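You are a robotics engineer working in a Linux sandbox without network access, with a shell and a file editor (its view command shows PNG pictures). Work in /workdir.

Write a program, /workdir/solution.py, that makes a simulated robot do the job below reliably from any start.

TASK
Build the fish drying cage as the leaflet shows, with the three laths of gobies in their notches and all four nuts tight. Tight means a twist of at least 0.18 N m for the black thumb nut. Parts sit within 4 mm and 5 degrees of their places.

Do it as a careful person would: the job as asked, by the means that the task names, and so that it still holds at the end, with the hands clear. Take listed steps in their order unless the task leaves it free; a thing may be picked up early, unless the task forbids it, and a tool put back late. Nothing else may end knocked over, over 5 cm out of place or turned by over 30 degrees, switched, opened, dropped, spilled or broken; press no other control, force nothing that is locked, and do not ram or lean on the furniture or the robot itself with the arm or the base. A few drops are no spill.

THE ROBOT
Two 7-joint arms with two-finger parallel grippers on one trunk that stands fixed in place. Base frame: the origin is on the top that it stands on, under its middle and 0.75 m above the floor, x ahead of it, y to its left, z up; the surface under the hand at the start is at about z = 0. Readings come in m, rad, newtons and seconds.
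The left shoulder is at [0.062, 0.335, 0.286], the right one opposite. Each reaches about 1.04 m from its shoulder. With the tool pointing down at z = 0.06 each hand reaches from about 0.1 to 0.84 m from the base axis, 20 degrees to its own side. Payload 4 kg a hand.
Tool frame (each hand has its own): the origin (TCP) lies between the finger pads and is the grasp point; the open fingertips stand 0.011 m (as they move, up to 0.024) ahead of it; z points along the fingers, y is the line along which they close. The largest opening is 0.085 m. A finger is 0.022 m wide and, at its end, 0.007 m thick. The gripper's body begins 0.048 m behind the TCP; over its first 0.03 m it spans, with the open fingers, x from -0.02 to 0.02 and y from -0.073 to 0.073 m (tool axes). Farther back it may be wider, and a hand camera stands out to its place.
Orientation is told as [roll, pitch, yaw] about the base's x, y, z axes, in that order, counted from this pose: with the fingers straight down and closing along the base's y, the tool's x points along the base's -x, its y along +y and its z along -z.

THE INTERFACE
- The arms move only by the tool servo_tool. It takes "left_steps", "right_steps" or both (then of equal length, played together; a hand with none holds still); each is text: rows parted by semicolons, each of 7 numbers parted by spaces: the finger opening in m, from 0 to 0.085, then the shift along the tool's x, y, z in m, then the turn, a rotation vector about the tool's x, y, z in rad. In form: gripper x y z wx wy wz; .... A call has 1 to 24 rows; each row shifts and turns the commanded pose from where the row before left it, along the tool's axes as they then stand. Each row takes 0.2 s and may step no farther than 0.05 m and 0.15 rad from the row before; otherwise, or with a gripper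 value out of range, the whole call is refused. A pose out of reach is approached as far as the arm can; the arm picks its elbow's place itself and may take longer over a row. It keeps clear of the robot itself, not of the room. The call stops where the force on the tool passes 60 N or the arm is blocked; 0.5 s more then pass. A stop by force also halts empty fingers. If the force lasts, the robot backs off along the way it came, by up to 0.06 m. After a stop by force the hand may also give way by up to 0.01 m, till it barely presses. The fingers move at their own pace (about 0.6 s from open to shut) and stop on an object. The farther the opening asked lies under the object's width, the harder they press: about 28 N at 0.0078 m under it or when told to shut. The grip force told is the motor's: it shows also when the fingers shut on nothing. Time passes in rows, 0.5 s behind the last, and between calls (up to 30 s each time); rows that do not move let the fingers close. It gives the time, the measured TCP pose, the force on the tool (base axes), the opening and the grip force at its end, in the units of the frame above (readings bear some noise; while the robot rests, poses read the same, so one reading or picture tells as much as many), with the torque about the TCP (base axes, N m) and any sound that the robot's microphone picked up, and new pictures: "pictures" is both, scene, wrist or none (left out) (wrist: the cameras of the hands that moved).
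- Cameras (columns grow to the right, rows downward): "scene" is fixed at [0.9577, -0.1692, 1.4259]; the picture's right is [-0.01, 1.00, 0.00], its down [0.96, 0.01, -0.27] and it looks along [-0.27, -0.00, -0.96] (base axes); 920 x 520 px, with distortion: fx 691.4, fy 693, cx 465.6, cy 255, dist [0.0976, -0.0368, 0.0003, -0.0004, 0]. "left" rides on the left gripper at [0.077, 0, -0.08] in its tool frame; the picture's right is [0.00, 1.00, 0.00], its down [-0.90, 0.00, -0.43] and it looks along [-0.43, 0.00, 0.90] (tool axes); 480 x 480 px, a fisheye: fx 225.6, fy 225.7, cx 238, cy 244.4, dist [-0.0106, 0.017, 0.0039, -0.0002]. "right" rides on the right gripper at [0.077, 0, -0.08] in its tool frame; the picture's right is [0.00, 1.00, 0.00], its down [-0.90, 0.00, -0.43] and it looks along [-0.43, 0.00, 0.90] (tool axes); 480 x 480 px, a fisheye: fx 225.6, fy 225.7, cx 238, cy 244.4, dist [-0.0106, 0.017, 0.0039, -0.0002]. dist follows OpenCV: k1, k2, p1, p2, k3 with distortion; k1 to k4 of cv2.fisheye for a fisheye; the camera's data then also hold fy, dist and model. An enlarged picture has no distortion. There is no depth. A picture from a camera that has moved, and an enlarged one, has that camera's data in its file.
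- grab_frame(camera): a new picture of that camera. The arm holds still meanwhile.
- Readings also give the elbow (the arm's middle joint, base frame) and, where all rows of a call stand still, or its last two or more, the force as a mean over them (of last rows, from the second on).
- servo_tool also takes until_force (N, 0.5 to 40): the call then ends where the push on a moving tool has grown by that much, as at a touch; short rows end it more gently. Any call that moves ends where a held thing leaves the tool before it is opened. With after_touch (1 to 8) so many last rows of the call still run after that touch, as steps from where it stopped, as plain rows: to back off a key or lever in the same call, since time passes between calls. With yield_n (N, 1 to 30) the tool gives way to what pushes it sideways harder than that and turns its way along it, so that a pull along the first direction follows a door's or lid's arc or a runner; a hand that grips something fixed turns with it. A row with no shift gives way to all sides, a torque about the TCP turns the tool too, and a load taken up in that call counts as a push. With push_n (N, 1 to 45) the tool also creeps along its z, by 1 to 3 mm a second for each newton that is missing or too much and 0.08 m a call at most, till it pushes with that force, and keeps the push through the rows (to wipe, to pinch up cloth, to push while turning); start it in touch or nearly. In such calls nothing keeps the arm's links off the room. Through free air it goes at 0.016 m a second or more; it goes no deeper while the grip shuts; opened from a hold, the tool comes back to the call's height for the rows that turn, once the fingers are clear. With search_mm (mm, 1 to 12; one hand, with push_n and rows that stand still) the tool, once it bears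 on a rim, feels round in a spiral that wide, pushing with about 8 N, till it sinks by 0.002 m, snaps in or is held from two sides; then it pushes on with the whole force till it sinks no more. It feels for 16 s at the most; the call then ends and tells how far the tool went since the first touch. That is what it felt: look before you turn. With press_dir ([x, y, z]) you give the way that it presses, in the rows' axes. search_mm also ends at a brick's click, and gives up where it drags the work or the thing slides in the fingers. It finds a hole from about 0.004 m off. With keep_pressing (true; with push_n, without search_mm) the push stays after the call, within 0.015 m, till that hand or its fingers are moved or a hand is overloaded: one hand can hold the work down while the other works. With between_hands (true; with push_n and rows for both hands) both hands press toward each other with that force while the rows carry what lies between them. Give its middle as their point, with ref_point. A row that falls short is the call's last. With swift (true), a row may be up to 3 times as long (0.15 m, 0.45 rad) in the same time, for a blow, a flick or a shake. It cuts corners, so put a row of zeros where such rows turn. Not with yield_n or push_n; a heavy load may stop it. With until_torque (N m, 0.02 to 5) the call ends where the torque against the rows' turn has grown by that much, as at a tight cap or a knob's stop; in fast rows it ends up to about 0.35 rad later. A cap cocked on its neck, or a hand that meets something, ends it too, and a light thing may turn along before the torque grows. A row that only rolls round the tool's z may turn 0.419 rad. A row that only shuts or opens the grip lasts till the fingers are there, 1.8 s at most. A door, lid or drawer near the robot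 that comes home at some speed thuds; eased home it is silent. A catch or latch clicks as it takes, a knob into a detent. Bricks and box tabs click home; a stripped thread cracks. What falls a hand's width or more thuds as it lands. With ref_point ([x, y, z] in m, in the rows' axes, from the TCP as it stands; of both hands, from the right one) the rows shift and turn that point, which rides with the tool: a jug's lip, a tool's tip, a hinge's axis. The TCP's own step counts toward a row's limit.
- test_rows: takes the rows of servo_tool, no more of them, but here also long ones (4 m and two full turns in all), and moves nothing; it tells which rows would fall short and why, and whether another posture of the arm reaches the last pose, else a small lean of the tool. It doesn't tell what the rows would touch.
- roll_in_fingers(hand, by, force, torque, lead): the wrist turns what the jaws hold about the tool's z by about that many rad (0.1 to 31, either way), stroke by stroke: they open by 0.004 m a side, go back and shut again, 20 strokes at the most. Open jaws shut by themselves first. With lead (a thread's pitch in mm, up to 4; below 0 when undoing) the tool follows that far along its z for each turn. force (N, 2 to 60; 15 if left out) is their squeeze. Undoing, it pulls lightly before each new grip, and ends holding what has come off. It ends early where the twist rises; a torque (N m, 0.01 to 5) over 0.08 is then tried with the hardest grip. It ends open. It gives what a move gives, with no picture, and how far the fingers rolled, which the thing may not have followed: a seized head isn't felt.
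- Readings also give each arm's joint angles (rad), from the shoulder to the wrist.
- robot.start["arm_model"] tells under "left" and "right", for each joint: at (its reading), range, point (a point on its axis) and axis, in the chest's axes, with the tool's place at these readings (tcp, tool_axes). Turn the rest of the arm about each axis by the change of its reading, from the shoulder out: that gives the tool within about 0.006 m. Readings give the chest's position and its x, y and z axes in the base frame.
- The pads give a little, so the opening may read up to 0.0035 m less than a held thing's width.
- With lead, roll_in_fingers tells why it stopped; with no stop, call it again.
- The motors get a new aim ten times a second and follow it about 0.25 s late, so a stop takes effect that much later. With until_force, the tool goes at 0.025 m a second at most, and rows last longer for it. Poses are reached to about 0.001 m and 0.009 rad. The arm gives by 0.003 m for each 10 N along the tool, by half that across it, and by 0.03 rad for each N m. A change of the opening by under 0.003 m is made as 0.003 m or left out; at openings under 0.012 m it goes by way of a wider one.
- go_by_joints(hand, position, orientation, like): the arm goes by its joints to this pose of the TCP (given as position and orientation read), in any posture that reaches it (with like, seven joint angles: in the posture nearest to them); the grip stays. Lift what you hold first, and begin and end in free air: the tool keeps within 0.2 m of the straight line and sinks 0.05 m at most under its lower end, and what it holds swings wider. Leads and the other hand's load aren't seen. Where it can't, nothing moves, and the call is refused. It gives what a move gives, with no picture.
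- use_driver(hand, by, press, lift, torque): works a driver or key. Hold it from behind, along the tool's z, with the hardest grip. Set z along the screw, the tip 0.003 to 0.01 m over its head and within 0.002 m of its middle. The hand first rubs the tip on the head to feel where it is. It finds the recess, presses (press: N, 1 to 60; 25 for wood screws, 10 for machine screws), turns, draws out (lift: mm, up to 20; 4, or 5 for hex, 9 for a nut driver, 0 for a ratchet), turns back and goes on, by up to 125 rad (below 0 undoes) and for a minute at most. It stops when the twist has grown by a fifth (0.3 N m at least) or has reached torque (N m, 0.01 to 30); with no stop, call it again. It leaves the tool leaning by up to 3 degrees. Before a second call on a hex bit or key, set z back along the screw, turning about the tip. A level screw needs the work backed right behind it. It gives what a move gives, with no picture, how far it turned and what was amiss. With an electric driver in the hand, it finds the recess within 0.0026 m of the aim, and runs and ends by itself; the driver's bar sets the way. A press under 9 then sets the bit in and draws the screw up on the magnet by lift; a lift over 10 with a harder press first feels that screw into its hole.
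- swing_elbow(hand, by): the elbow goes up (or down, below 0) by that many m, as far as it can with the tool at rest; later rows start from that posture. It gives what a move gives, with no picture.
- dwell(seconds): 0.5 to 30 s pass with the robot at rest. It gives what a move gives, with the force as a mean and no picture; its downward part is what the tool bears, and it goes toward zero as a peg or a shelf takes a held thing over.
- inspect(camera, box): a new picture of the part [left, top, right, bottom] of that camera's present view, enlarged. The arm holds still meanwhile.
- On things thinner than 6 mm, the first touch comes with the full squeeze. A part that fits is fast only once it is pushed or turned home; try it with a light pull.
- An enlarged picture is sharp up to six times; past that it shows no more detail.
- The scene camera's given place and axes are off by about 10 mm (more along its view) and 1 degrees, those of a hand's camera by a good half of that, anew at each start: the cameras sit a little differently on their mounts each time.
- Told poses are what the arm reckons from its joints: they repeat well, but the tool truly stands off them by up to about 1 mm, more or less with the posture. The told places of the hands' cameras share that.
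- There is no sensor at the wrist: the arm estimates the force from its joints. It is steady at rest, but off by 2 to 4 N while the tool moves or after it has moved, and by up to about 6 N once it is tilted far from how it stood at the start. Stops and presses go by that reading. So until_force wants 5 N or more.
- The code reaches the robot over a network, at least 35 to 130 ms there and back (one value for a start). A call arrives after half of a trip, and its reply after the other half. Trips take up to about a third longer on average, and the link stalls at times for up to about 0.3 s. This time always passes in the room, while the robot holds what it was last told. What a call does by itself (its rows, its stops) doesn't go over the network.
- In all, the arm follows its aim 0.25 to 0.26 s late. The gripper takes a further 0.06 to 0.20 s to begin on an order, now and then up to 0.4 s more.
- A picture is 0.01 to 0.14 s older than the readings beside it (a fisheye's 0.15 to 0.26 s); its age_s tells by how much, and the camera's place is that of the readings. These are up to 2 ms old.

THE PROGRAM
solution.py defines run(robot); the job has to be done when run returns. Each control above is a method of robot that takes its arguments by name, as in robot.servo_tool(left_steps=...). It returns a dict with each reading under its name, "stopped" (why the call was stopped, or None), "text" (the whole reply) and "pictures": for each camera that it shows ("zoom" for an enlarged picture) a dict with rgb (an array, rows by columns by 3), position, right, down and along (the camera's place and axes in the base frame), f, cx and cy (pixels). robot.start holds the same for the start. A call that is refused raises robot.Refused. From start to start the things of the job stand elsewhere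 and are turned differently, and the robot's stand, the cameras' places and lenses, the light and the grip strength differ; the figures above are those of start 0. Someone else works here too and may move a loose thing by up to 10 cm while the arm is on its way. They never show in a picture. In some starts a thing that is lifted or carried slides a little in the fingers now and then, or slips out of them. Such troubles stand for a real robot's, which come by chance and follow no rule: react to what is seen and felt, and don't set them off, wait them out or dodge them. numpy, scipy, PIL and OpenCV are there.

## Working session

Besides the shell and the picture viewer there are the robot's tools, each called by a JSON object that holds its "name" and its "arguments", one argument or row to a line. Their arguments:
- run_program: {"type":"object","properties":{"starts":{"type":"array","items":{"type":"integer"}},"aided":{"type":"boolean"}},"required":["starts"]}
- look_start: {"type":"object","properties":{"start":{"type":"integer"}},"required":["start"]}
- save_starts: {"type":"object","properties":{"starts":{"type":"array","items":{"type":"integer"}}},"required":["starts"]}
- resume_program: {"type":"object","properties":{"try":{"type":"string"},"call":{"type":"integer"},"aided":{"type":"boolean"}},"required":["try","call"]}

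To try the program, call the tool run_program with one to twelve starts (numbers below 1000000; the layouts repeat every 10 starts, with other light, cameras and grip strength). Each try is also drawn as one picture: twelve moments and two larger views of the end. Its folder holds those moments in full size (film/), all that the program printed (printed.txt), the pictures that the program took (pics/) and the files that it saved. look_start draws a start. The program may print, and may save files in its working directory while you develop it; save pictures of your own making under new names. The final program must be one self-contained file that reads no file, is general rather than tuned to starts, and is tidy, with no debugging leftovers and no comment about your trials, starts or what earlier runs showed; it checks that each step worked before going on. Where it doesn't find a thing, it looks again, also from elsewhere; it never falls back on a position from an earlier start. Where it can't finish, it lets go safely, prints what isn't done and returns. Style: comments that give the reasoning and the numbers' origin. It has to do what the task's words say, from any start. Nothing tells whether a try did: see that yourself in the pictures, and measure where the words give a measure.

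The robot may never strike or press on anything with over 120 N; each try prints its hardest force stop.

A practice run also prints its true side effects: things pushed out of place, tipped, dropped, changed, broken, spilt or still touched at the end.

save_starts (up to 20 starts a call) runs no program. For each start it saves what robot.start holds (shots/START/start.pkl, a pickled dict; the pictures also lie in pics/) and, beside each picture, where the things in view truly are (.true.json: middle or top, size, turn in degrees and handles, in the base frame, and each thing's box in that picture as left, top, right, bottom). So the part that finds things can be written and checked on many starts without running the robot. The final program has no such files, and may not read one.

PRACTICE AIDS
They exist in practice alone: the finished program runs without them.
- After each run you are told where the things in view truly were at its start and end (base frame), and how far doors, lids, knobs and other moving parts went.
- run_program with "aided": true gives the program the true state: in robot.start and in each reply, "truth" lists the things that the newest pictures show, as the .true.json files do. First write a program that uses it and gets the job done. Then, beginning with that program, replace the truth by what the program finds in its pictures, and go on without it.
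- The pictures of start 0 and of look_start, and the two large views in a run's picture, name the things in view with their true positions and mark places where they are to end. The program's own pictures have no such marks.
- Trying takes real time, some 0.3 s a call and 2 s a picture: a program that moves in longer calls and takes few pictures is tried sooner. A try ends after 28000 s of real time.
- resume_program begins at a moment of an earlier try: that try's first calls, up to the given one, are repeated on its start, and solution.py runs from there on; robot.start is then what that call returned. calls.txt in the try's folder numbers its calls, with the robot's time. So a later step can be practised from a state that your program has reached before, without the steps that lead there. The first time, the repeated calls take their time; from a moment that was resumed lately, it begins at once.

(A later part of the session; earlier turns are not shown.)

```bash
cd /workdir && cat src/30_vision.py src/40_search.py
```

```text
# ---------------------------------------------------------------- pictures, and fitting shapes to them

# A hand camera's told place in its tool frame (task sheet; 0.445 rad is its tilt toward the fingers).
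TOLD_MOUNT = shift(0.077, 0, -0.0797) @ turn(y=-0.4448) @ turn(z=PI / 2)


def camera_frame(picture):
    axes = np.array([picture["right"], picture["down"], picture["along"]], float).T
    return frame(picture["position"], Rotation.from_matrix(axes).as_matrix())


class View:
    """One picture, the camera that took it and where the hands stood at the time."""

    def __init__(self, picture, camera, hands):
        self.rgb = np.asarray(picture["rgb"])[..., :3].astype(np.float32)
        self.camera, self.hands = camera, hands
        self.focal = np.array([picture["f"], picture.get("fy", picture["f"])])
        self.centre = np.array([picture["cx"], picture["cy"]])
        self.fisheye = picture["dist"] if picture.get("model") == "fisheye" else None

    def eye(self):
        return self.camera.place(self)

    def project(self, points):
        """Pixels of points given in the base frame."""
        x, y, z = apply(inverse(self.eye()), np.atleast_2d(points)).T
        if self.fisheye is None:
            scale = 1 / np.maximum(z, 1e-6)
        else:
            r = np.hypot(x, y) + 1e-12
            angle = np.arctan2(r, z)
            scale = angle * np.polyval([*self.fisheye[::-1], 1], angle ** 2) / r
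        return self.centre + self.focal * np.c_[x, y] * scale[:, None]

    def inside(self, pixels, margin=5):
        height, width = self.rgb.shape[:2]
        ok = ((pixels > margin) & (pixels < (width - 1 - margin, height - 1 - margin))).all(1)
        if self.fisheye is not None:  # the lens lights a circle a little wider than the picture
            ok &= np.linalg.norm(pixels - self.centre, axis=1) < 0.51 * width - margin
        return ok

    def colours(self, pixels):
        pixels = pixels.astype(np.float32)
        return cv2.remap(self.rgb, pixels[..., 0], pixels[..., 1], cv2.INTER_LINEAR, borderMode=cv2.BORDER_REPLICATE)

    def hidden(self, points, bodies):
        """Which points have a box of one of the bodies between them and the camera."""
        eye = self.eye()[:3, 3]
        covered = np.zeros(len(points), bool)
        length = np.linalg.norm(points - eye, axis=1)
        for body in bodies:
            shape, to_body = body.chain(self)[-1].shape, inverse(body.place(self))
            start, lens = apply(to_body, points), apply(to_body, eye)
            ray = unit(lens - start) + 1e-9
            near = np.flatnonzero(~covered & (np.linalg.norm(np.cross(shape.middle - start, ray), axis=1) < shape.reach))
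            # The boxes are shrunk by 0.4 mm, so that a body does not hide its own edges.
            a = (shape.boxes[:, 0] + 0.4 * MM - start[near, None]) / ray[near, None]
            b = (shape.boxes[:, 1] - 0.4 * MM - start[near, None]) / ray[near, None]
            enter, leave = np.minimum(a, b).max(2), np.maximum(a, b).min(2)
            covered[near] = ((enter < leave) & (leave > 0.8 * MM) & (enter < length[near, None])).any(1)
        return covered


class Contour:
    """The visible edge points of one body in one view, and the picture's edge strength across each."""

    STEP = 0.5  # pixels between the readings across an edge

    def __init__(self, view, body, blockers):
        self.view, self.body = view, body
        shape, T, eye = body.chain(view)[-1].shape, body.place(view), view.eye()[:3, 3]
        core = shape.points - shape.radius[:, None] * (shape.face_a + shape.face_b)
        sight = unit(apply(inverse(T), eye) - core)
        facing = np.c_[(shape.face_a * sight).sum(1), (shape.face_b * sight).sum(1)]
        # A rounded edge shows where the line of sight grazes it or, with both faces in view, in its middle.
        middle, grazed = unit(shape.face_a + shape.face_b), unit(np.cross(shape.tangent, sight))
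        grazed[(grazed * middle).sum(1) < 0] *= -1
        crease = facing.min(1) > 0
        points = apply(T, core + shape.radius[:, None] * np.where(crease[:, None], middle, grazed))
        pixels = view.project(points)
        along = (view.project(points + 0.1 * MM * shape.tangent @ T[:3, :3].T) - pixels) * 10
        stride = np.ceil(3 / (np.linalg.norm(along, axis=1) + 0.01))  # one point in 3 pixels is enough
        keep = np.flatnonzero(((facing.max(1) > 0.05) | ~middle.any(1)) & view.inside(pixels) & (shape.rank % stride == 0))
        keep = keep[~view.hidden(points[keep], blockers)]
        self.points, self.pixels, self.crease = points[keep], pixels[keep], crease[keep]
        self.along = unit(along[keep])
        self.across = np.c_[self.along[:, 1], -self.along[:, 0]]
        # How many pixels an edge moves across itself for each metre that it moves along x, y and z.
        self.gain = np.array([((view.project(self.points + 0.1 * MM * axis) - self.pixels) * self.across).sum(1)
                              for axis in np.eye(3)]).T / (0.1 * MM)
        self.scale = np.linalg.norm(self.gain, axis=1)
        # The points of one edge share their error (shading, blur), so an edge counts as 8 points at most;
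        # a crease between two faces of one colour is less sure than an outline.
        crowd = np.bincount(shape.edge_id[keep], minlength=1)[shape.edge_id[keep]]
        self.weight = np.minimum(1, 8 / np.maximum(crowd, 1)) * np.where(self.crease, 0.3, 1.0)

    def __len__(self):
        return len(self.points)

    def strength(self, span):
        """Offsets across the edges (pixels), and the colour gradient there (grey levels a pixel)."""
        offsets = np.arange(-np.ceil(span) - 3, np.ceil(span) + 3.1, self.STEP)
        track = self.pixels[:, None] + offsets[:, None] * self.across[:, None]
        colours = sum(self.view.colours(track + k * self.along[:, None]) for k in (-2, -1, 0, 1, 2)) / 5
        gradient = gaussian_filter1d(colours, 0.9 / self.STEP, axis=1, order=1, mode="nearest") / self.STEP
        return offsets, np.linalg.norm(gradient, axis=2)

    def nearest_edges(self, doubt):
        """For each point the likeliest edge within about doubt (m): its offset in pixels and its strength."""
        spread = np.clip(doubt * self.scale, 0.9, 25)
        offsets, g = self.strength(2.5 * spread.max())
        before, here, after = g[:, 2:-4], g[:, 3:-3], g[:, 4:-2]
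        odds = (here >= before) * (here > after) * np.sqrt(here) * np.exp(-0.5 * (offsets[3:-3] / spread[:, None]) ** 2)
        i, j = np.arange(len(g)), odds.argmax(1)
        bend = np.minimum(before[i, j] - 2 * here[i, j] + after[i, j], -1e-6)
        offset = offsets[3:-3][j] + self.STEP * 0.5 * (before[i, j] - after[i, j]) / bend
        return offset, here[i, j] * (odds[i, j] > 0.05)

    def sensitivity(self, link):
        """Pixels across each edge for a small shift and turn of one frame, along and about its own axes."""
        for owner, sign in ((self.body, 1), (self.view.camera, -1)):
            T = np.eye(4)
            for part in owner.chain(self.view):
                T = T @ part.pose
                if part is link:
                    yield sign * np.c_[self.gain @ T[:3, :3], np.cross(self.points - T[:3, 3], self.gain) @ T[:3, :3]]

    def jacobian(self, links):
        return np.hstack([sum(self.sensitivity(link), np.zeros((len(self), 6))) for link in links])


FAINT = 2.5  # grey levels a pixel; grain and soft shadows stay below this


def contours(views, bodies, blockers):
    found = (Contour(view, body, blockers) for view in views for body in bodies)
    return [c for c in found if len(c) > 3]


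def fit(views, bodies, freedom, blockers, doubts=(1.0, 0.5, 0.3)):
    """Moves frames until the bodies' edges lie on the pictures' edges.

    freedom gives for each frame how far it may be off (mm and mrad, along and about its own axes); doubts
    (mm) is how far from their expected place edges are sought, round by round.
    """
    links = list(freedom)
    first = [link.pose for link in links]
    stiffness = 1 / (np.concatenate([freedom[link] for link in links]) * MM + 1e-7) ** 2
    for doubt in doubts:
        rows = []
        for c in contours(views, bodies, blockers):
            offset, strength = c.nearest_edges(doubt * MM)
            # An edge is good to half a pixel and a shape to 0.15 mm.
            error = np.hypot(0.5, max(0.15, 0.3 * doubt) * MM * c.scale)
            weight = c.weight * np.clip(strength / FAINT - 1, 0, 1)
            rows.append(np.c_[c.jacobian(links) / error[:, None], offset / error, weight])
        if not rows:
            return
        table = np.vstack(rows)
        J, offset, weight = table[:, :-2], table[:, -2], table[:, -1]
        moved = np.concatenate([untwist(inverse(a) @ link.pose) for a, link in zip(first, links)])
        step = np.zeros(len(moved))
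        for tolerance in (3, 2, 1.5, 1, 1, 1):  # reweighting lets wrong matches drop out
            w = weight / (1 + ((offset - J @ step) / tolerance) ** 2)
            step = np.linalg.solve(J.T @ (w[:, None] * J) + np.diag(stiffness), J.T @ (w * offset) - stiffness * moved)
        for link, part in zip(links, step.reshape(-1, 6)):
            link.pose = link.pose @ twist(part)


def sweep(views, bodies, link, spans, blockers, step=0.7):
    """Tries a whole grid of poses of one frame and takes the best: it can't be caught by a nearby wrong edge.

    spans (mm and mrad) bound the grid, and step (mm) is about how far the edges move from one try to the next.
    """
    found = contours(views, bodies, blockers)
    if not found:
        return
    J = np.vstack([c.jacobian([link]) for c in found])
    scale = np.concatenate([c.scale for c in found])
    weight = np.concatenate([np.sqrt(c.weight) for c in found])
    spans = np.array(spans) * MM
    travel = spans * np.percentile(np.abs(J) / scale[:, None], 85, axis=0)
    counts = np.minimum(np.ceil(travel / (step * MM)), 16).astype(int)
    grid = np.array(list(itertools.product(*(np.arange(-n, n + 1) * s / max(n, 1) for n, s in zip(counts, spans)))))
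    reach = min((np.abs(J) @ spans).max(), 150)
    tables = []
    for c in found:
        g = np.clip(c.strength(reach)[1] / FAINT - 1, 0, 3) / 3
        g = maximum_filter1d(g, max(1, int(step * MM * np.median(c.scale) / c.STEP)), axis=1)
        tables.append(g - gaussian_filter1d(g, 4 * MM * np.median(c.scale) / c.STEP, axis=1))  # no gain from clutter
    table = np.vstack(tables)
    some = np.arange(0, len(J), int(np.ceil(len(J) / (600 if len(grid) < 1e5 else 250))))
    middle, scores = table.shape[1] // 2, []
    for chunk in np.array_split(grid, len(grid) // 2000 + 1):
        index = np.clip(np.rint(chunk @ J[some].T / Contour.STEP) + middle, 0, 2 * middle).astype(int)
        scores.append(table[some, index] @ weight[some])
    link.pose = link.pose @ twist(grid[np.concatenate(scores).argmax()])


def agreement(views, body, blockers):
    """The share of a body's visible outline that has an edge within 0.5 mm (or 1 pixel), and its point count."""
    hits = total = count = 0
    for c in contours(views, [body], blockers):
        offset, strength = c.nearest_edges(0.3 * MM)
        weight = np.sqrt(c.weight)
        hits += weight @ ((np.abs(offset) < np.maximum(1.0, 0.5 * MM * c.scale)) & (strength > FAINT))
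        total += weight.sum()
        count += len(c)
    return hits / max(total, 1e-9), count


def refit(views, body, link, spans, freedom, blockers, gain):
    """Fits a frame where it should be, and again after a sweep through the spans; returns the agreement.

    The swept pose is kept only if it agrees better by gain, since one viewpoint leaves depth vague.
    """
    first, results = link.pose, []
    for far in (False, True):
        link.pose = first
        if far:
            sweep(views, [body], link, spans, blockers, step=1.2)
        fit(views, [body], {link: freedom}, blockers, (1.0, 0.7, 0.5, 0.3))
        results.append((agreement(views, body, blockers)[0], link.pose))
    note("   refit %.2f %.2f" % (results[0][0], results[1][0]), *(untwist(inverse(first) @ T) * 1e3 for _, T in results))  # DEBUG
    share, link.pose = results[int(results[1][0] > results[0][0] + gain)]
    return share


# ---------------------------------------------------------------- finding parts

# Rough colours of the top faces as ranges of warmth, (red - blue) / (red + blue), and of brightness. The
# ranges are wide because every camera has its own cast; the edges tell the rest.
WOOD, PALE, BLACK = ((0.09, 1), (30, 255)), ((-0.25, 0.13), (100, 255)), ((-0.25, 0.22), (0, 130))
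SYMMETRY = {"nut": 0, "post": 2 * PI}  # the turn after which a top face looks the same; else half a turn


def top_outline(kind, rest):
    """The edge points and directions of the largest face that looks up when the part rests in this pose."""
    shape = SHAPES[kind]
    points, tangent = apply(rest, shape.points), shape.tangent @ rest[:3, :3].T
    faces = [face @ rest[:3, :3].T for face in (shape.face_a, shape.face_b)]
    up = np.maximum(faces[0][:, 2], faces[1][:, 2]) > 0.9
    levels = np.rint(points[:, 2] / MM)
    values, counts = np.unique(levels[up], return_counts=True)
    level = values[counts >= 0.8 * counts.max()].max()
    keep = up & (levels == level)
    inward = -np.where(faces[0][:, 2:] > 0.9, faces[1], faces[0])
    return points[keep], tangent[keep], inward[keep]


def coloured(kind, rgb):
    warmth, brightness = (rgb[..., 0] - rgb[..., 2]) / (rgb[..., 0] + rgb[..., 2] + 1), rgb.mean(-1)
    (cold, warm), (dark, bright) = {"roof": PALE, "nut": BLACK}.get(kind, WOOD)
    return (cold <= warmth) & (warmth <= warm) & (dark <= brightness) & (brightness <= bright)


def edge_field(flat, faint):
    """Edges as complex numbers of size up to 1 with twice their angle, so that their sign plays no part.

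    flat holds the logarithms of the colours; gradients under faint fade out.
    """
    gradient = cv2.Sobel(flat, -1, 1, 0) / 8 + 1j * cv2.Sobel(flat, -1, 0, 1) / 8
    return (gradient ** 2).sum(2) / ((np.abs(gradient) ** 2).sum(2) + faint ** 2)


def edge_map(views, xs, ys, z, blockers):
    """The views' edges laid on a level plane and averaged: only edges that lie in that plane add up."""
    def plane(every):
        x, y = np.meshgrid(xs[::every], ys[::every])
        return np.stack([x, y, 0 * x + z], -1)

    size, pitch = (len(xs), len(ys)), xs[1] - xs[0]
    total, weights = np.zeros(size[::-1], np.complex64), np.zeros(size[::-1], np.float32)
    fine, coarse = plane(1), plane(4)
    for view in views:
        spots, eye = coarse.reshape(-1, 3), view.eye()[:3, 3]
        steepness = np.clip(unit(eye - spots)[:, 2], 0, 1)
        weight = steepness ** 3 * (steepness > 0.5) * view.inside(view.project(spots)) * ~view.hidden(spots, blockers)
        weight = cv2.resize(cv2.erode(weight.reshape(coarse.shape[:2]).astype(np.float32), None), size)
        flat = np.log(view.colours(view.project(fine.reshape(-1, 3)).reshape(*size[::-1], 2)) + 20)
        total += weight * edge_field(cv2.GaussianBlur(flat, None, 0.8), 0.06)  # a step of about 10 % in brightness
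        weights += weight
    return total / (weights + 0.3)


def proposals(views, kind, rest, area, count, blockers):
    """The poses within an area (low and high x, y) where the outline of a part's top matches best."""
    points, tangent, _ = top_outline(kind, rest)
    radius = np.linalg.norm(points[:, :2], axis=1).max()
    pitch = 3 * MM if kind in ("base", "roof") else 1.5 * MM if radius < 0.03 else 2 * MM
    border = int(radius / pitch) + 2
    xs, ys = (np.arange(low - border * pitch, high + border * pitch, pitch) for low, high in zip(*area))
    edges = edge_map(views, xs, ys, points[0, 2], blockers)
    planes = np.ascontiguousarray(edges.real), np.ascontiguousarray(edges.imag)
    some = np.linspace(0, len(points) - 1, 44).astype(int)
    places, normals = points[some, :2] @ (1, 1j) / pitch, -(tangent[some, :2] @ (1, 1j)) ** 2
    height, width = len(ys) - 2 * border, len(xs) - 2 * border
    best, best_yaw = np.full((height, width), -1, np.float32), np.zeros((height, width), np.float32)
    period = SYMMETRY.get(kind, PI) if rest[2, 2] > 0.9 else 2 * PI
    for yaw in np.arange(0, period + 1e-6, 1.8 * pitch / radius):
        score = np.zeros_like(best)
        for place, normal in zip(np.round(places * np.exp(1j * yaw)), normals * np.exp(2j * yaw) / len(some)):
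            row, column = border + int(place.imag), border + int(place.real)
            for part, share in zip(planes, (normal.real, normal.imag)):
                cv2.scaleAdd(part[row:row + height, column:column + width], float(share), score, score)
        best_yaw[score > best] = yaw
        best = np.maximum(best, score)
    found = []
    for _ in range(count):
        row, column = np.unravel_index(best.argmax(), best.shape)
        yaw = float(best_yaw[row, column])
        if best[row, column] > 0.2:  # a part scores 0.5 to 0.8, a bare top 0
            found.append(shift(xs[column + border], ys[row + border]) @ turn(z=yaw) @ rest)
        reach = np.ptp(points[:, :2], axis=0) / 2 / pitch + 5
        cv2.ellipse(best, (int(column), int(row)), tuple(int(r) for r in reach), np.degrees(yaw), 0, 360, -1, -1)
    return found


def looks_right(views, body, blockers):
    """Whether the face that looks up has the colour of that kind of part."""
    T = body.place()
    points, _, inward = top_outline(body.kind, T)
    points = (points + 2.5 * MM * inward)[::5]
    colours = []
    for view in views:
        pixels = view.project(points)
        pixels = pixels[view.inside(pixels) & ~view.hidden(points, blockers)]
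        if len(pixels):
            colours.append(view.colours(pixels[None])[0])
    if not colours:
        return False
    red, green, blue = np.vstack(colours).T
    measured = np.percentile((red - blue) / (red + blue + 1), 70), np.median(red + green + blue) / 3
    ranges = {"roof": PALE, "nut": BLACK}.get(body.kind, WOOD)
    return all(low <= value <= high for value, (low, high) in zip(measured, ranges))


def overlap(a, b, margin=0.0):
    """Whether any box of one body reaches into a box of the other, by the separating axis test."""
    T = inverse(a.place()) @ b.place()
    if np.linalg.norm(apply(T, b.shape.middle) - a.shape.middle) > a.shape.reach + b.shape.reach + margin:
        return False
    own, other = np.eye(3), T[:3, :3].T
    axes = np.vstack([own, other, np.cross(own[:, None], other[None]).reshape(-1, 3)])
    axes = unit(axes[np.linalg.norm(axes, axis=1) > 0.05])
    spread_a = np.ptp(a.shape.boxes, axis=1) / 2 @ np.abs(own @ axes.T)
    spread_b = np.ptp(b.shape.boxes, axis=1) / 2 @ np.abs(other @ axes.T)
    apart = (a.shape.boxes.mean(1) @ axes.T)[:, None] - (apply(T, b.shape.boxes.mean(1)) @ axes.T)[None]
    return bool((np.abs(apart) < spread_a[:, None] + spread_b[None] + margin).all(2).any())


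def standing(body):
    """Whether a part is the right way up, to within the 0.3 rad that a panel can lean in its stand."""
    return body.place()[2, 2] > 0.95


def play_of(body, slide, spin, lift=0.0, tilt=0.0):
    """Bounds for a resting part's pose (mm and mrad), in level axes; a standing panel leans in its stand."""
    bounds = np.array([slide, slide, lift, tilt, tilt, spin], float)
    if body.kind == "nut" and abs(body.place()[2, 2]) > 0.95:
        bounds[5] = 0
    if "panel" in body.kind and standing(body):
        bounds[[1, 3]] = 2 * slide, 20 if lift else 45 * slide
    return bounds


SURE = 0.62  # a part agrees with 0.7 to 0.95 of its outline where it is, and with under 0.6 elsewhere


def lay_on(views, body, blockers, slide):
    """Fits a resting part that is known to within slide (mm); returns how well it then agrees."""
    spin = 30 * slide if body.kind == "post" and standing(body) else min(slide / body.shape.reach, 100)
    height, results = body.pose[2, 3], []
    for _ in range(3):  # a sweep holds only for small moves, so it is repeated from its result
        body.pose = raised(body.pose, height - body.pose[2, 3])
        level = Body("frame", shift(*body.pose[:3, 3]) @ turn(z=heading(body.pose)))
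        body.attach(level)
        sweep(views, [body], level, play_of(body, slide, spin), blockers, step=max(0.7, slide / 4))
        fit(views, [body], {level: play_of(body, slide, spin, 0.5, 3)}, blockers, (1.5, 1.0, 0.7, 0.5, 0.3))
        body.attach(None)
        share, count = agreement(views, body, blockers)
        results.append((share * (count >= 15), body.pose))
        if not 0.4 < share < 0.9:
            break
    share, body.pose = max(results, key=lambda result: result[0])
    return share


def still_there(views, body, blockers):
    """False only if enough of a part's place is in view and nothing like it is within 3 mm."""
    twin = Body(body.kind, body.place())
    blockers = [twin] + [other for other in blockers if other is not body]
    share, count = agreement(views, twin, blockers)
    note("   there %.2f" % share, count)  # DEBUG
    return count < 25 or share > 0.5 or lay_on(views, twin, blockers, 3) > 0.5


def find(views, kind, rest, area, count, known):
    """Up to count parts of a kind, best first, that stand clear of the known bodies."""
    hands = [body for body in known if body.kind == "hand"]
    rated = []
    for pose in proposals(views, kind, rest, area, count + 5, hands):
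        body = Part(kind, pose)
        if looks_right(views, body, known) and not any(overlap(body, other, -2 * MM) for other in known):
            share = lay_on(views, body, known + [body], 5)
            note("     ", kind, body.pose[:3, 3] * 1e3, round(share, 2))  # DEBUG
            rated.append((share, body))
    found = []
    for share, body in sorted(rated, key=lambda entry: -entry[0]):
        if share > SURE and len(found) < count and not any(overlap(body, other, -1 * MM) for other in known + found):
            found.append(body)
    return found
```

```bash
cd /workdir && cat src/50_arms.py
```

```text
# ---------------------------------------------------------------- arms

# Elbow up, forearm and upper arm in one upright plane, the wrist's roll in the middle of its range. With the
# fingers down that is at a yaw of 180 degrees, with the camera on the far side.
POSTURE = np.array([0, 0.5, 0, 1.4, 0, 1.3, 0])
WIDE = 0.085
EMPTY_CLEARANCE = 0.25  # the TCP's height at which empty fingers pass over everything
LOOKOUT = 0.33  # the TCP's height for looking round, also with a part in the hand


class Trouble(Exception):
    """A step did not work out."""


class Hand(Body):
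    """A gripper: its measured pose, the pose it was last sent to, its camera and its arm's kinematics."""

    def __init__(self, name, start):
        super().__init__("hand", np.eye(4), shape=gripper_shape(WIDE))
        self.name, self.side, self.grip = name, 1 if name == "left" else -1, WIDE
        self.camera = Body("camera", TOLD_MOUNT.copy(), self)
        self.load = None  # the Hold of what it carries
        model, chest = start["arm_model"][name], frame(start["chest position"], np.array(start["chest axes"]).T)
        self.zero, self.limits = np.array(model["at"]), np.array(model["range"])
        self.pivots, self.axes = apply(chest, model["point"]), unit(np.array(model["axis"]) @ chest[:3, :3].T)
        self.tool_at_zero = chest @ frame(model["tcp"], np.array(model["tool_axes"]).T)
        self.shoulder = self.pivots[1]
        self.update(start)
        self.aim = self.pose

    def update(self, reply):
        def reading(key):
            return np.array(reply[f"{self.name}_{key}"], float)

        self.pose = frame(reading("position"), Rotation.from_euler("xyz", reading("orientation")).as_matrix()) @ DOWN
        self.force, self.moment, self.joints = reading("force"), reading("moment"), reading("joint angles")
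        self.opening, self.squeeze = float(reading("opening")), float(reading("gripper_force"))
        self.shape = gripper_shape(self.opening)

    def bearing(self, pose):
        """The direction from the shoulder to a pose, seen from above."""
        return np.arctan2(*(pose[:2, 3] - self.shoulder[:2])[::-1])

    def posture_for(self, target):
        """Joint angles near POSTURE that put the tool at a pose, or None if it is out of reach."""
        q = POSTURE.copy()
        bearing = self.bearing(target)
        q[0], q[6] = -self.side * bearing, -self.side * wrap(heading(target) - bearing)
        # The elbow keeps 0.3 rad from straight, where the arm could no longer correct outward.
        low, high = self.limits[:, 0] + (0.1, 0.1, 0.1, 0.27, 0.1, 0.06, 0.35), self.limits[:, 1] - (0.1, 0.1, 0.1, 0.1, 0.1, 0.06, 0.35)
        for _ in range(40):
            T, points, axes = np.eye(4), [], []
            for pivot, axis, angle in zip(self.pivots, self.axes, q - self.zero):
                points.append(apply(T, pivot))
                axes.append(T[:3, :3] @ axis)
                T = T @ shift(*pivot) @ turn(*(axis * angle)) @ shift(*-pivot)
            T = T @ self.tool_at_zero
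            miss = np.r_[target[:3, 3] - T[:3, 3], 0.3 * Rotation.from_matrix(target[:3, :3] @ T[:3, :3].T).as_rotvec()]
            if np.linalg.norm(miss) < 0.5 * MM:
                return q
            J = np.c_[np.cross(axes, T[:3, 3] - np.array(points)), 0.3 * np.array(axes)].T
            step = J.T @ np.linalg.solve(J @ J.T + 2e-4 * np.eye(6), miss)
            q = np.clip(q + step * min(1, 0.4 / np.abs(step).max()), low, high)
        return None

    def within_reach(self, target):
        """The pose, with the fingers leaning outward, and then drawn inward, as little as the arm needs to get there."""
        out = unit(target[:2, 3] - self.shoulder[:2])
        for lean, back in [(lean, 0) for lean in (0, 0.1, 0.2, 0.3, 0.45)] + [(0.3, back) for back in (0.04, 0.08, 0.12, 0.2)]:
            pose = shift(*-back * out) @ frame(target[:3, 3], turn(lean * out[1], -lean * out[0])[:3, :3] @ target[:3, :3])
            if self.posture_for(pose) is not None:
                return pose
        return target

    def poses_along(self, targets, stride):
        """The pose after each row on straight lines through the targets, easing in and out of every leg."""
        poses, here = [], self.aim
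        for target in targets:
            yaws = [0, 0]
            if np.linalg.norm(untwist(inverse(here) @ target)[3:]) > 0.6:
                # A large turn is counted so that the wrist never rolls through the end of its range.
                wound = -self.side * self.joints[6] / 2 if np.allclose(here[:3, :3], self.aim[:3, :3], atol=0.3) else 0
                yaws = [self.bearing(T) + near + wrap(heading(T) - self.bearing(T) - near) for T, near in ((here, wound), (target, 0))]
            leans = [turn(z=-yaw) @ frame(axes=T[:3, :3]) for yaw, T in zip(yaws, (here, target))]
            lean = untwist(inverse(leans[0]) @ leans[1])[3:]
            way = target[:3, 3] - here[:3, 3]
            rows = max(np.linalg.norm(way) / stride, (abs(yaws[1] - yaws[0]) + np.linalg.norm(lean)) / 0.145, 1e-3)
            speed = np.ones(int(np.ceil(rows))) if rows <= 2 else np.r_[0.5, np.ones(int(np.ceil(rows)) - 1), 0.5]
            for s in np.cumsum(speed) / speed.sum():
                poses.append(shift(*(here[:3, 3] + s * way)) @ turn(z=yaws[0] + s * (yaws[1] - yaws[0])) @ leans[0] @ turn(*(s * lean)))
            here = target
        return poses

    def steps(self, poses):
        """servo_tool's text for these poses; the last of them becomes the aim."""
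        rows = []
        for pose in poses:
            rows.append(" ".join(f"{v:.6f}" for v in (self.grip, *untwist(inverse(self.aim) @ pose))))
            self.aim = pose
        return "; ".join(rows)


class Rig:
    """The robot's calls, with the hands' state kept up to date."""

    def __init__(self, robot):
        self.robot = robot
        self.hands = [Hand(name, robot.start) for name in ("left", "right")]
        self.lenses = {hand: robot.start["pictures"][hand.name] for hand in self.hands}
        self.standing = {}

    def count(self):  # DEBUG
        return "#%d" % self.robot.__dict__.get("i", len(self.robot.log) - 1)  # DEBUG

    def other(self, hand):
        return self.hands[hand is self.hands[0]]

    def call(self, control, **arguments):
        try:
            reply = getattr(self.robot, control)(**arguments)
        except self.robot.Refused as refusal:
            raise Trouble(f"{control} was refused: {refusal}") from refusal
        for hand in self.hands:
            if f"{hand.name}_position" in reply:
                hand.update(reply)
                self.standing.pop(hand, None)
        return reply

    def check(self, stopped):
        """Any stop but the touch that was asked for is trouble, and so is a hand that has lost its load."""
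        for hand in self.hands:
            if hand.load and not hand.load.grasp.fits(hand.opening):
                part, hand.grip, hand.load = hand.load.part, hand.load.grasp.opening, None
                part.lose()
                raise Trouble(f"the {part.kind} slipped out of the {hand.name} hand")
        if stopped and "as much as was asked" not in stopped:
            raise Trouble(stopped)

    def play(self, paths, **options):
        """Runs the hands through their poses together. Returns whether they met the touch that was asked for."""
        count = max(map(len, paths.values()))
        for first in range(0, count, 24):
            steps = {f"{hand.name}_steps": hand.steps((poses + poses[-1:] * count)[first:min(first + 24, count)])
                     for hand, poses in paths.items()}
            reply = self.call("servo_tool", **steps, **options)
            stopped = reply["stopped"] or "out of reach" in reply["text"] and "a pose is out of reach"
            for hand in paths if stopped else ():
                hand.aim = hand.pose
            self.check(stopped)
            if stopped:
                return True
        return False

    def move(self, hand, *targets, stride=0.045, rest=0, **options):
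        """Straight lines through the targets; rest adds rows in which the arm comes to a standstill."""
        poses = hand.poses_along(targets, stride)
        return self.play({hand: poses + poses[-1:] * rest}, **options)

    def travel(self, hand, target, height=EMPTY_CLEARANCE, rest=2):
        """Up to a safe height, across, and down."""
        up, over = (hand.within_reach(raised(T, max(height - T[2, 3], 0))) for T in (hand.aim, target))
        if abs(hand.joints[2]) > 0.9:  # left to itself the elbow sinks sideways, toward the things on the table
            self.move(hand, up)
            self.check(self.call("swing_elbow", hand=hand.name, by=0.3)["stopped"])
            note("   elbow", hand.joints * 100)  # DEBUG
        self.move(hand, up, over, target, rest=rest)

    def park(self, hand):
        pose = looking_down(0.42, hand.side * 0.58, LOOKOUT + 0.07 * bool(hand.load), PI)
        if np.linalg.norm(hand.aim[:3, 3] - pose[:3, 3]) > 0.01:
            self.travel(hand, pose, pose[2, 3] if hand.load else EMPTY_CLEARANCE, rest=0)

    def take_posture(self, hand, pose):
        """Goes by the joints, for turns that the wrist cannot follow in a straight line. Only for high up."""
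        R, like = pose @ DOWN, hand.posture_for(pose)
        yaw = np.arctan2(R[1, 0], R[0, 0])
        R = turn(z=-yaw) @ R
        orientation = [float(a) for a in (np.arctan2(-R[1, 2], R[1, 1]), np.arctan2(-R[2, 0], R[0, 0]), yaw)]
        reply = self.call("go_by_joints", hand=hand.name, position=pose[:3, 3].tolist(), orientation=orientation,
                          like=(POSTURE if like is None else like).tolist())
        hand.aim = hand.pose if reply["stopped"] else pose
        self.check(reply["stopped"])

    def set_grip(self, hand, opening):
        hand.grip = opening
        self.play({hand: [hand.aim]})
        self.play({hand: [hand.aim]})

    def view(self, hand, picture):
        # Joint readings come in steps of 0.1 degree; the camera's told place gives the tool's pose more finely.
        if hand not in self.standing:
            hand.pose = camera_frame(picture) @ inverse(TOLD_MOUNT)
        for each in self.hands:
            self.standing.setdefault(each, Body("hand", each.pose, shape=each.shape))
        return View(picture, hand.camera, dict(self.standing))

    def look(self, hand):
        return self.view(hand, self.call("grab_frame", camera=hand.name)["pictures"][hand.name])

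    def zoom(self, hand, points, margin=6 * MM):
        """An enlarged picture of these points with a margin round them; None if they are out of sight."""
        whole = View(self.lenses[hand], hand.camera, {})
        points = np.atleast_2d(points)
        pixels = whole.project(points)
        pixels = pixels[whole.inside(pixels, 0)]
        if not len(pixels):
            return None
        low, high = pixels.min(0), pixels.max(0)
        distance = np.linalg.norm(points - whole.eye()[:3, 3], axis=1).min()
        half = np.clip((high - low).max() / 2 + whole.focal[0] * margin / distance, 35, 100)
        size = whole.rgb.shape[0]
        middle = np.clip((low + high) / 2, half, size - half)
        box = [int(v) for v in np.r_[middle - half, middle + half]]
        return self.view(hand, self.call("inspect", camera=hand.name, box=box)["pictures"]["zoom"])
```

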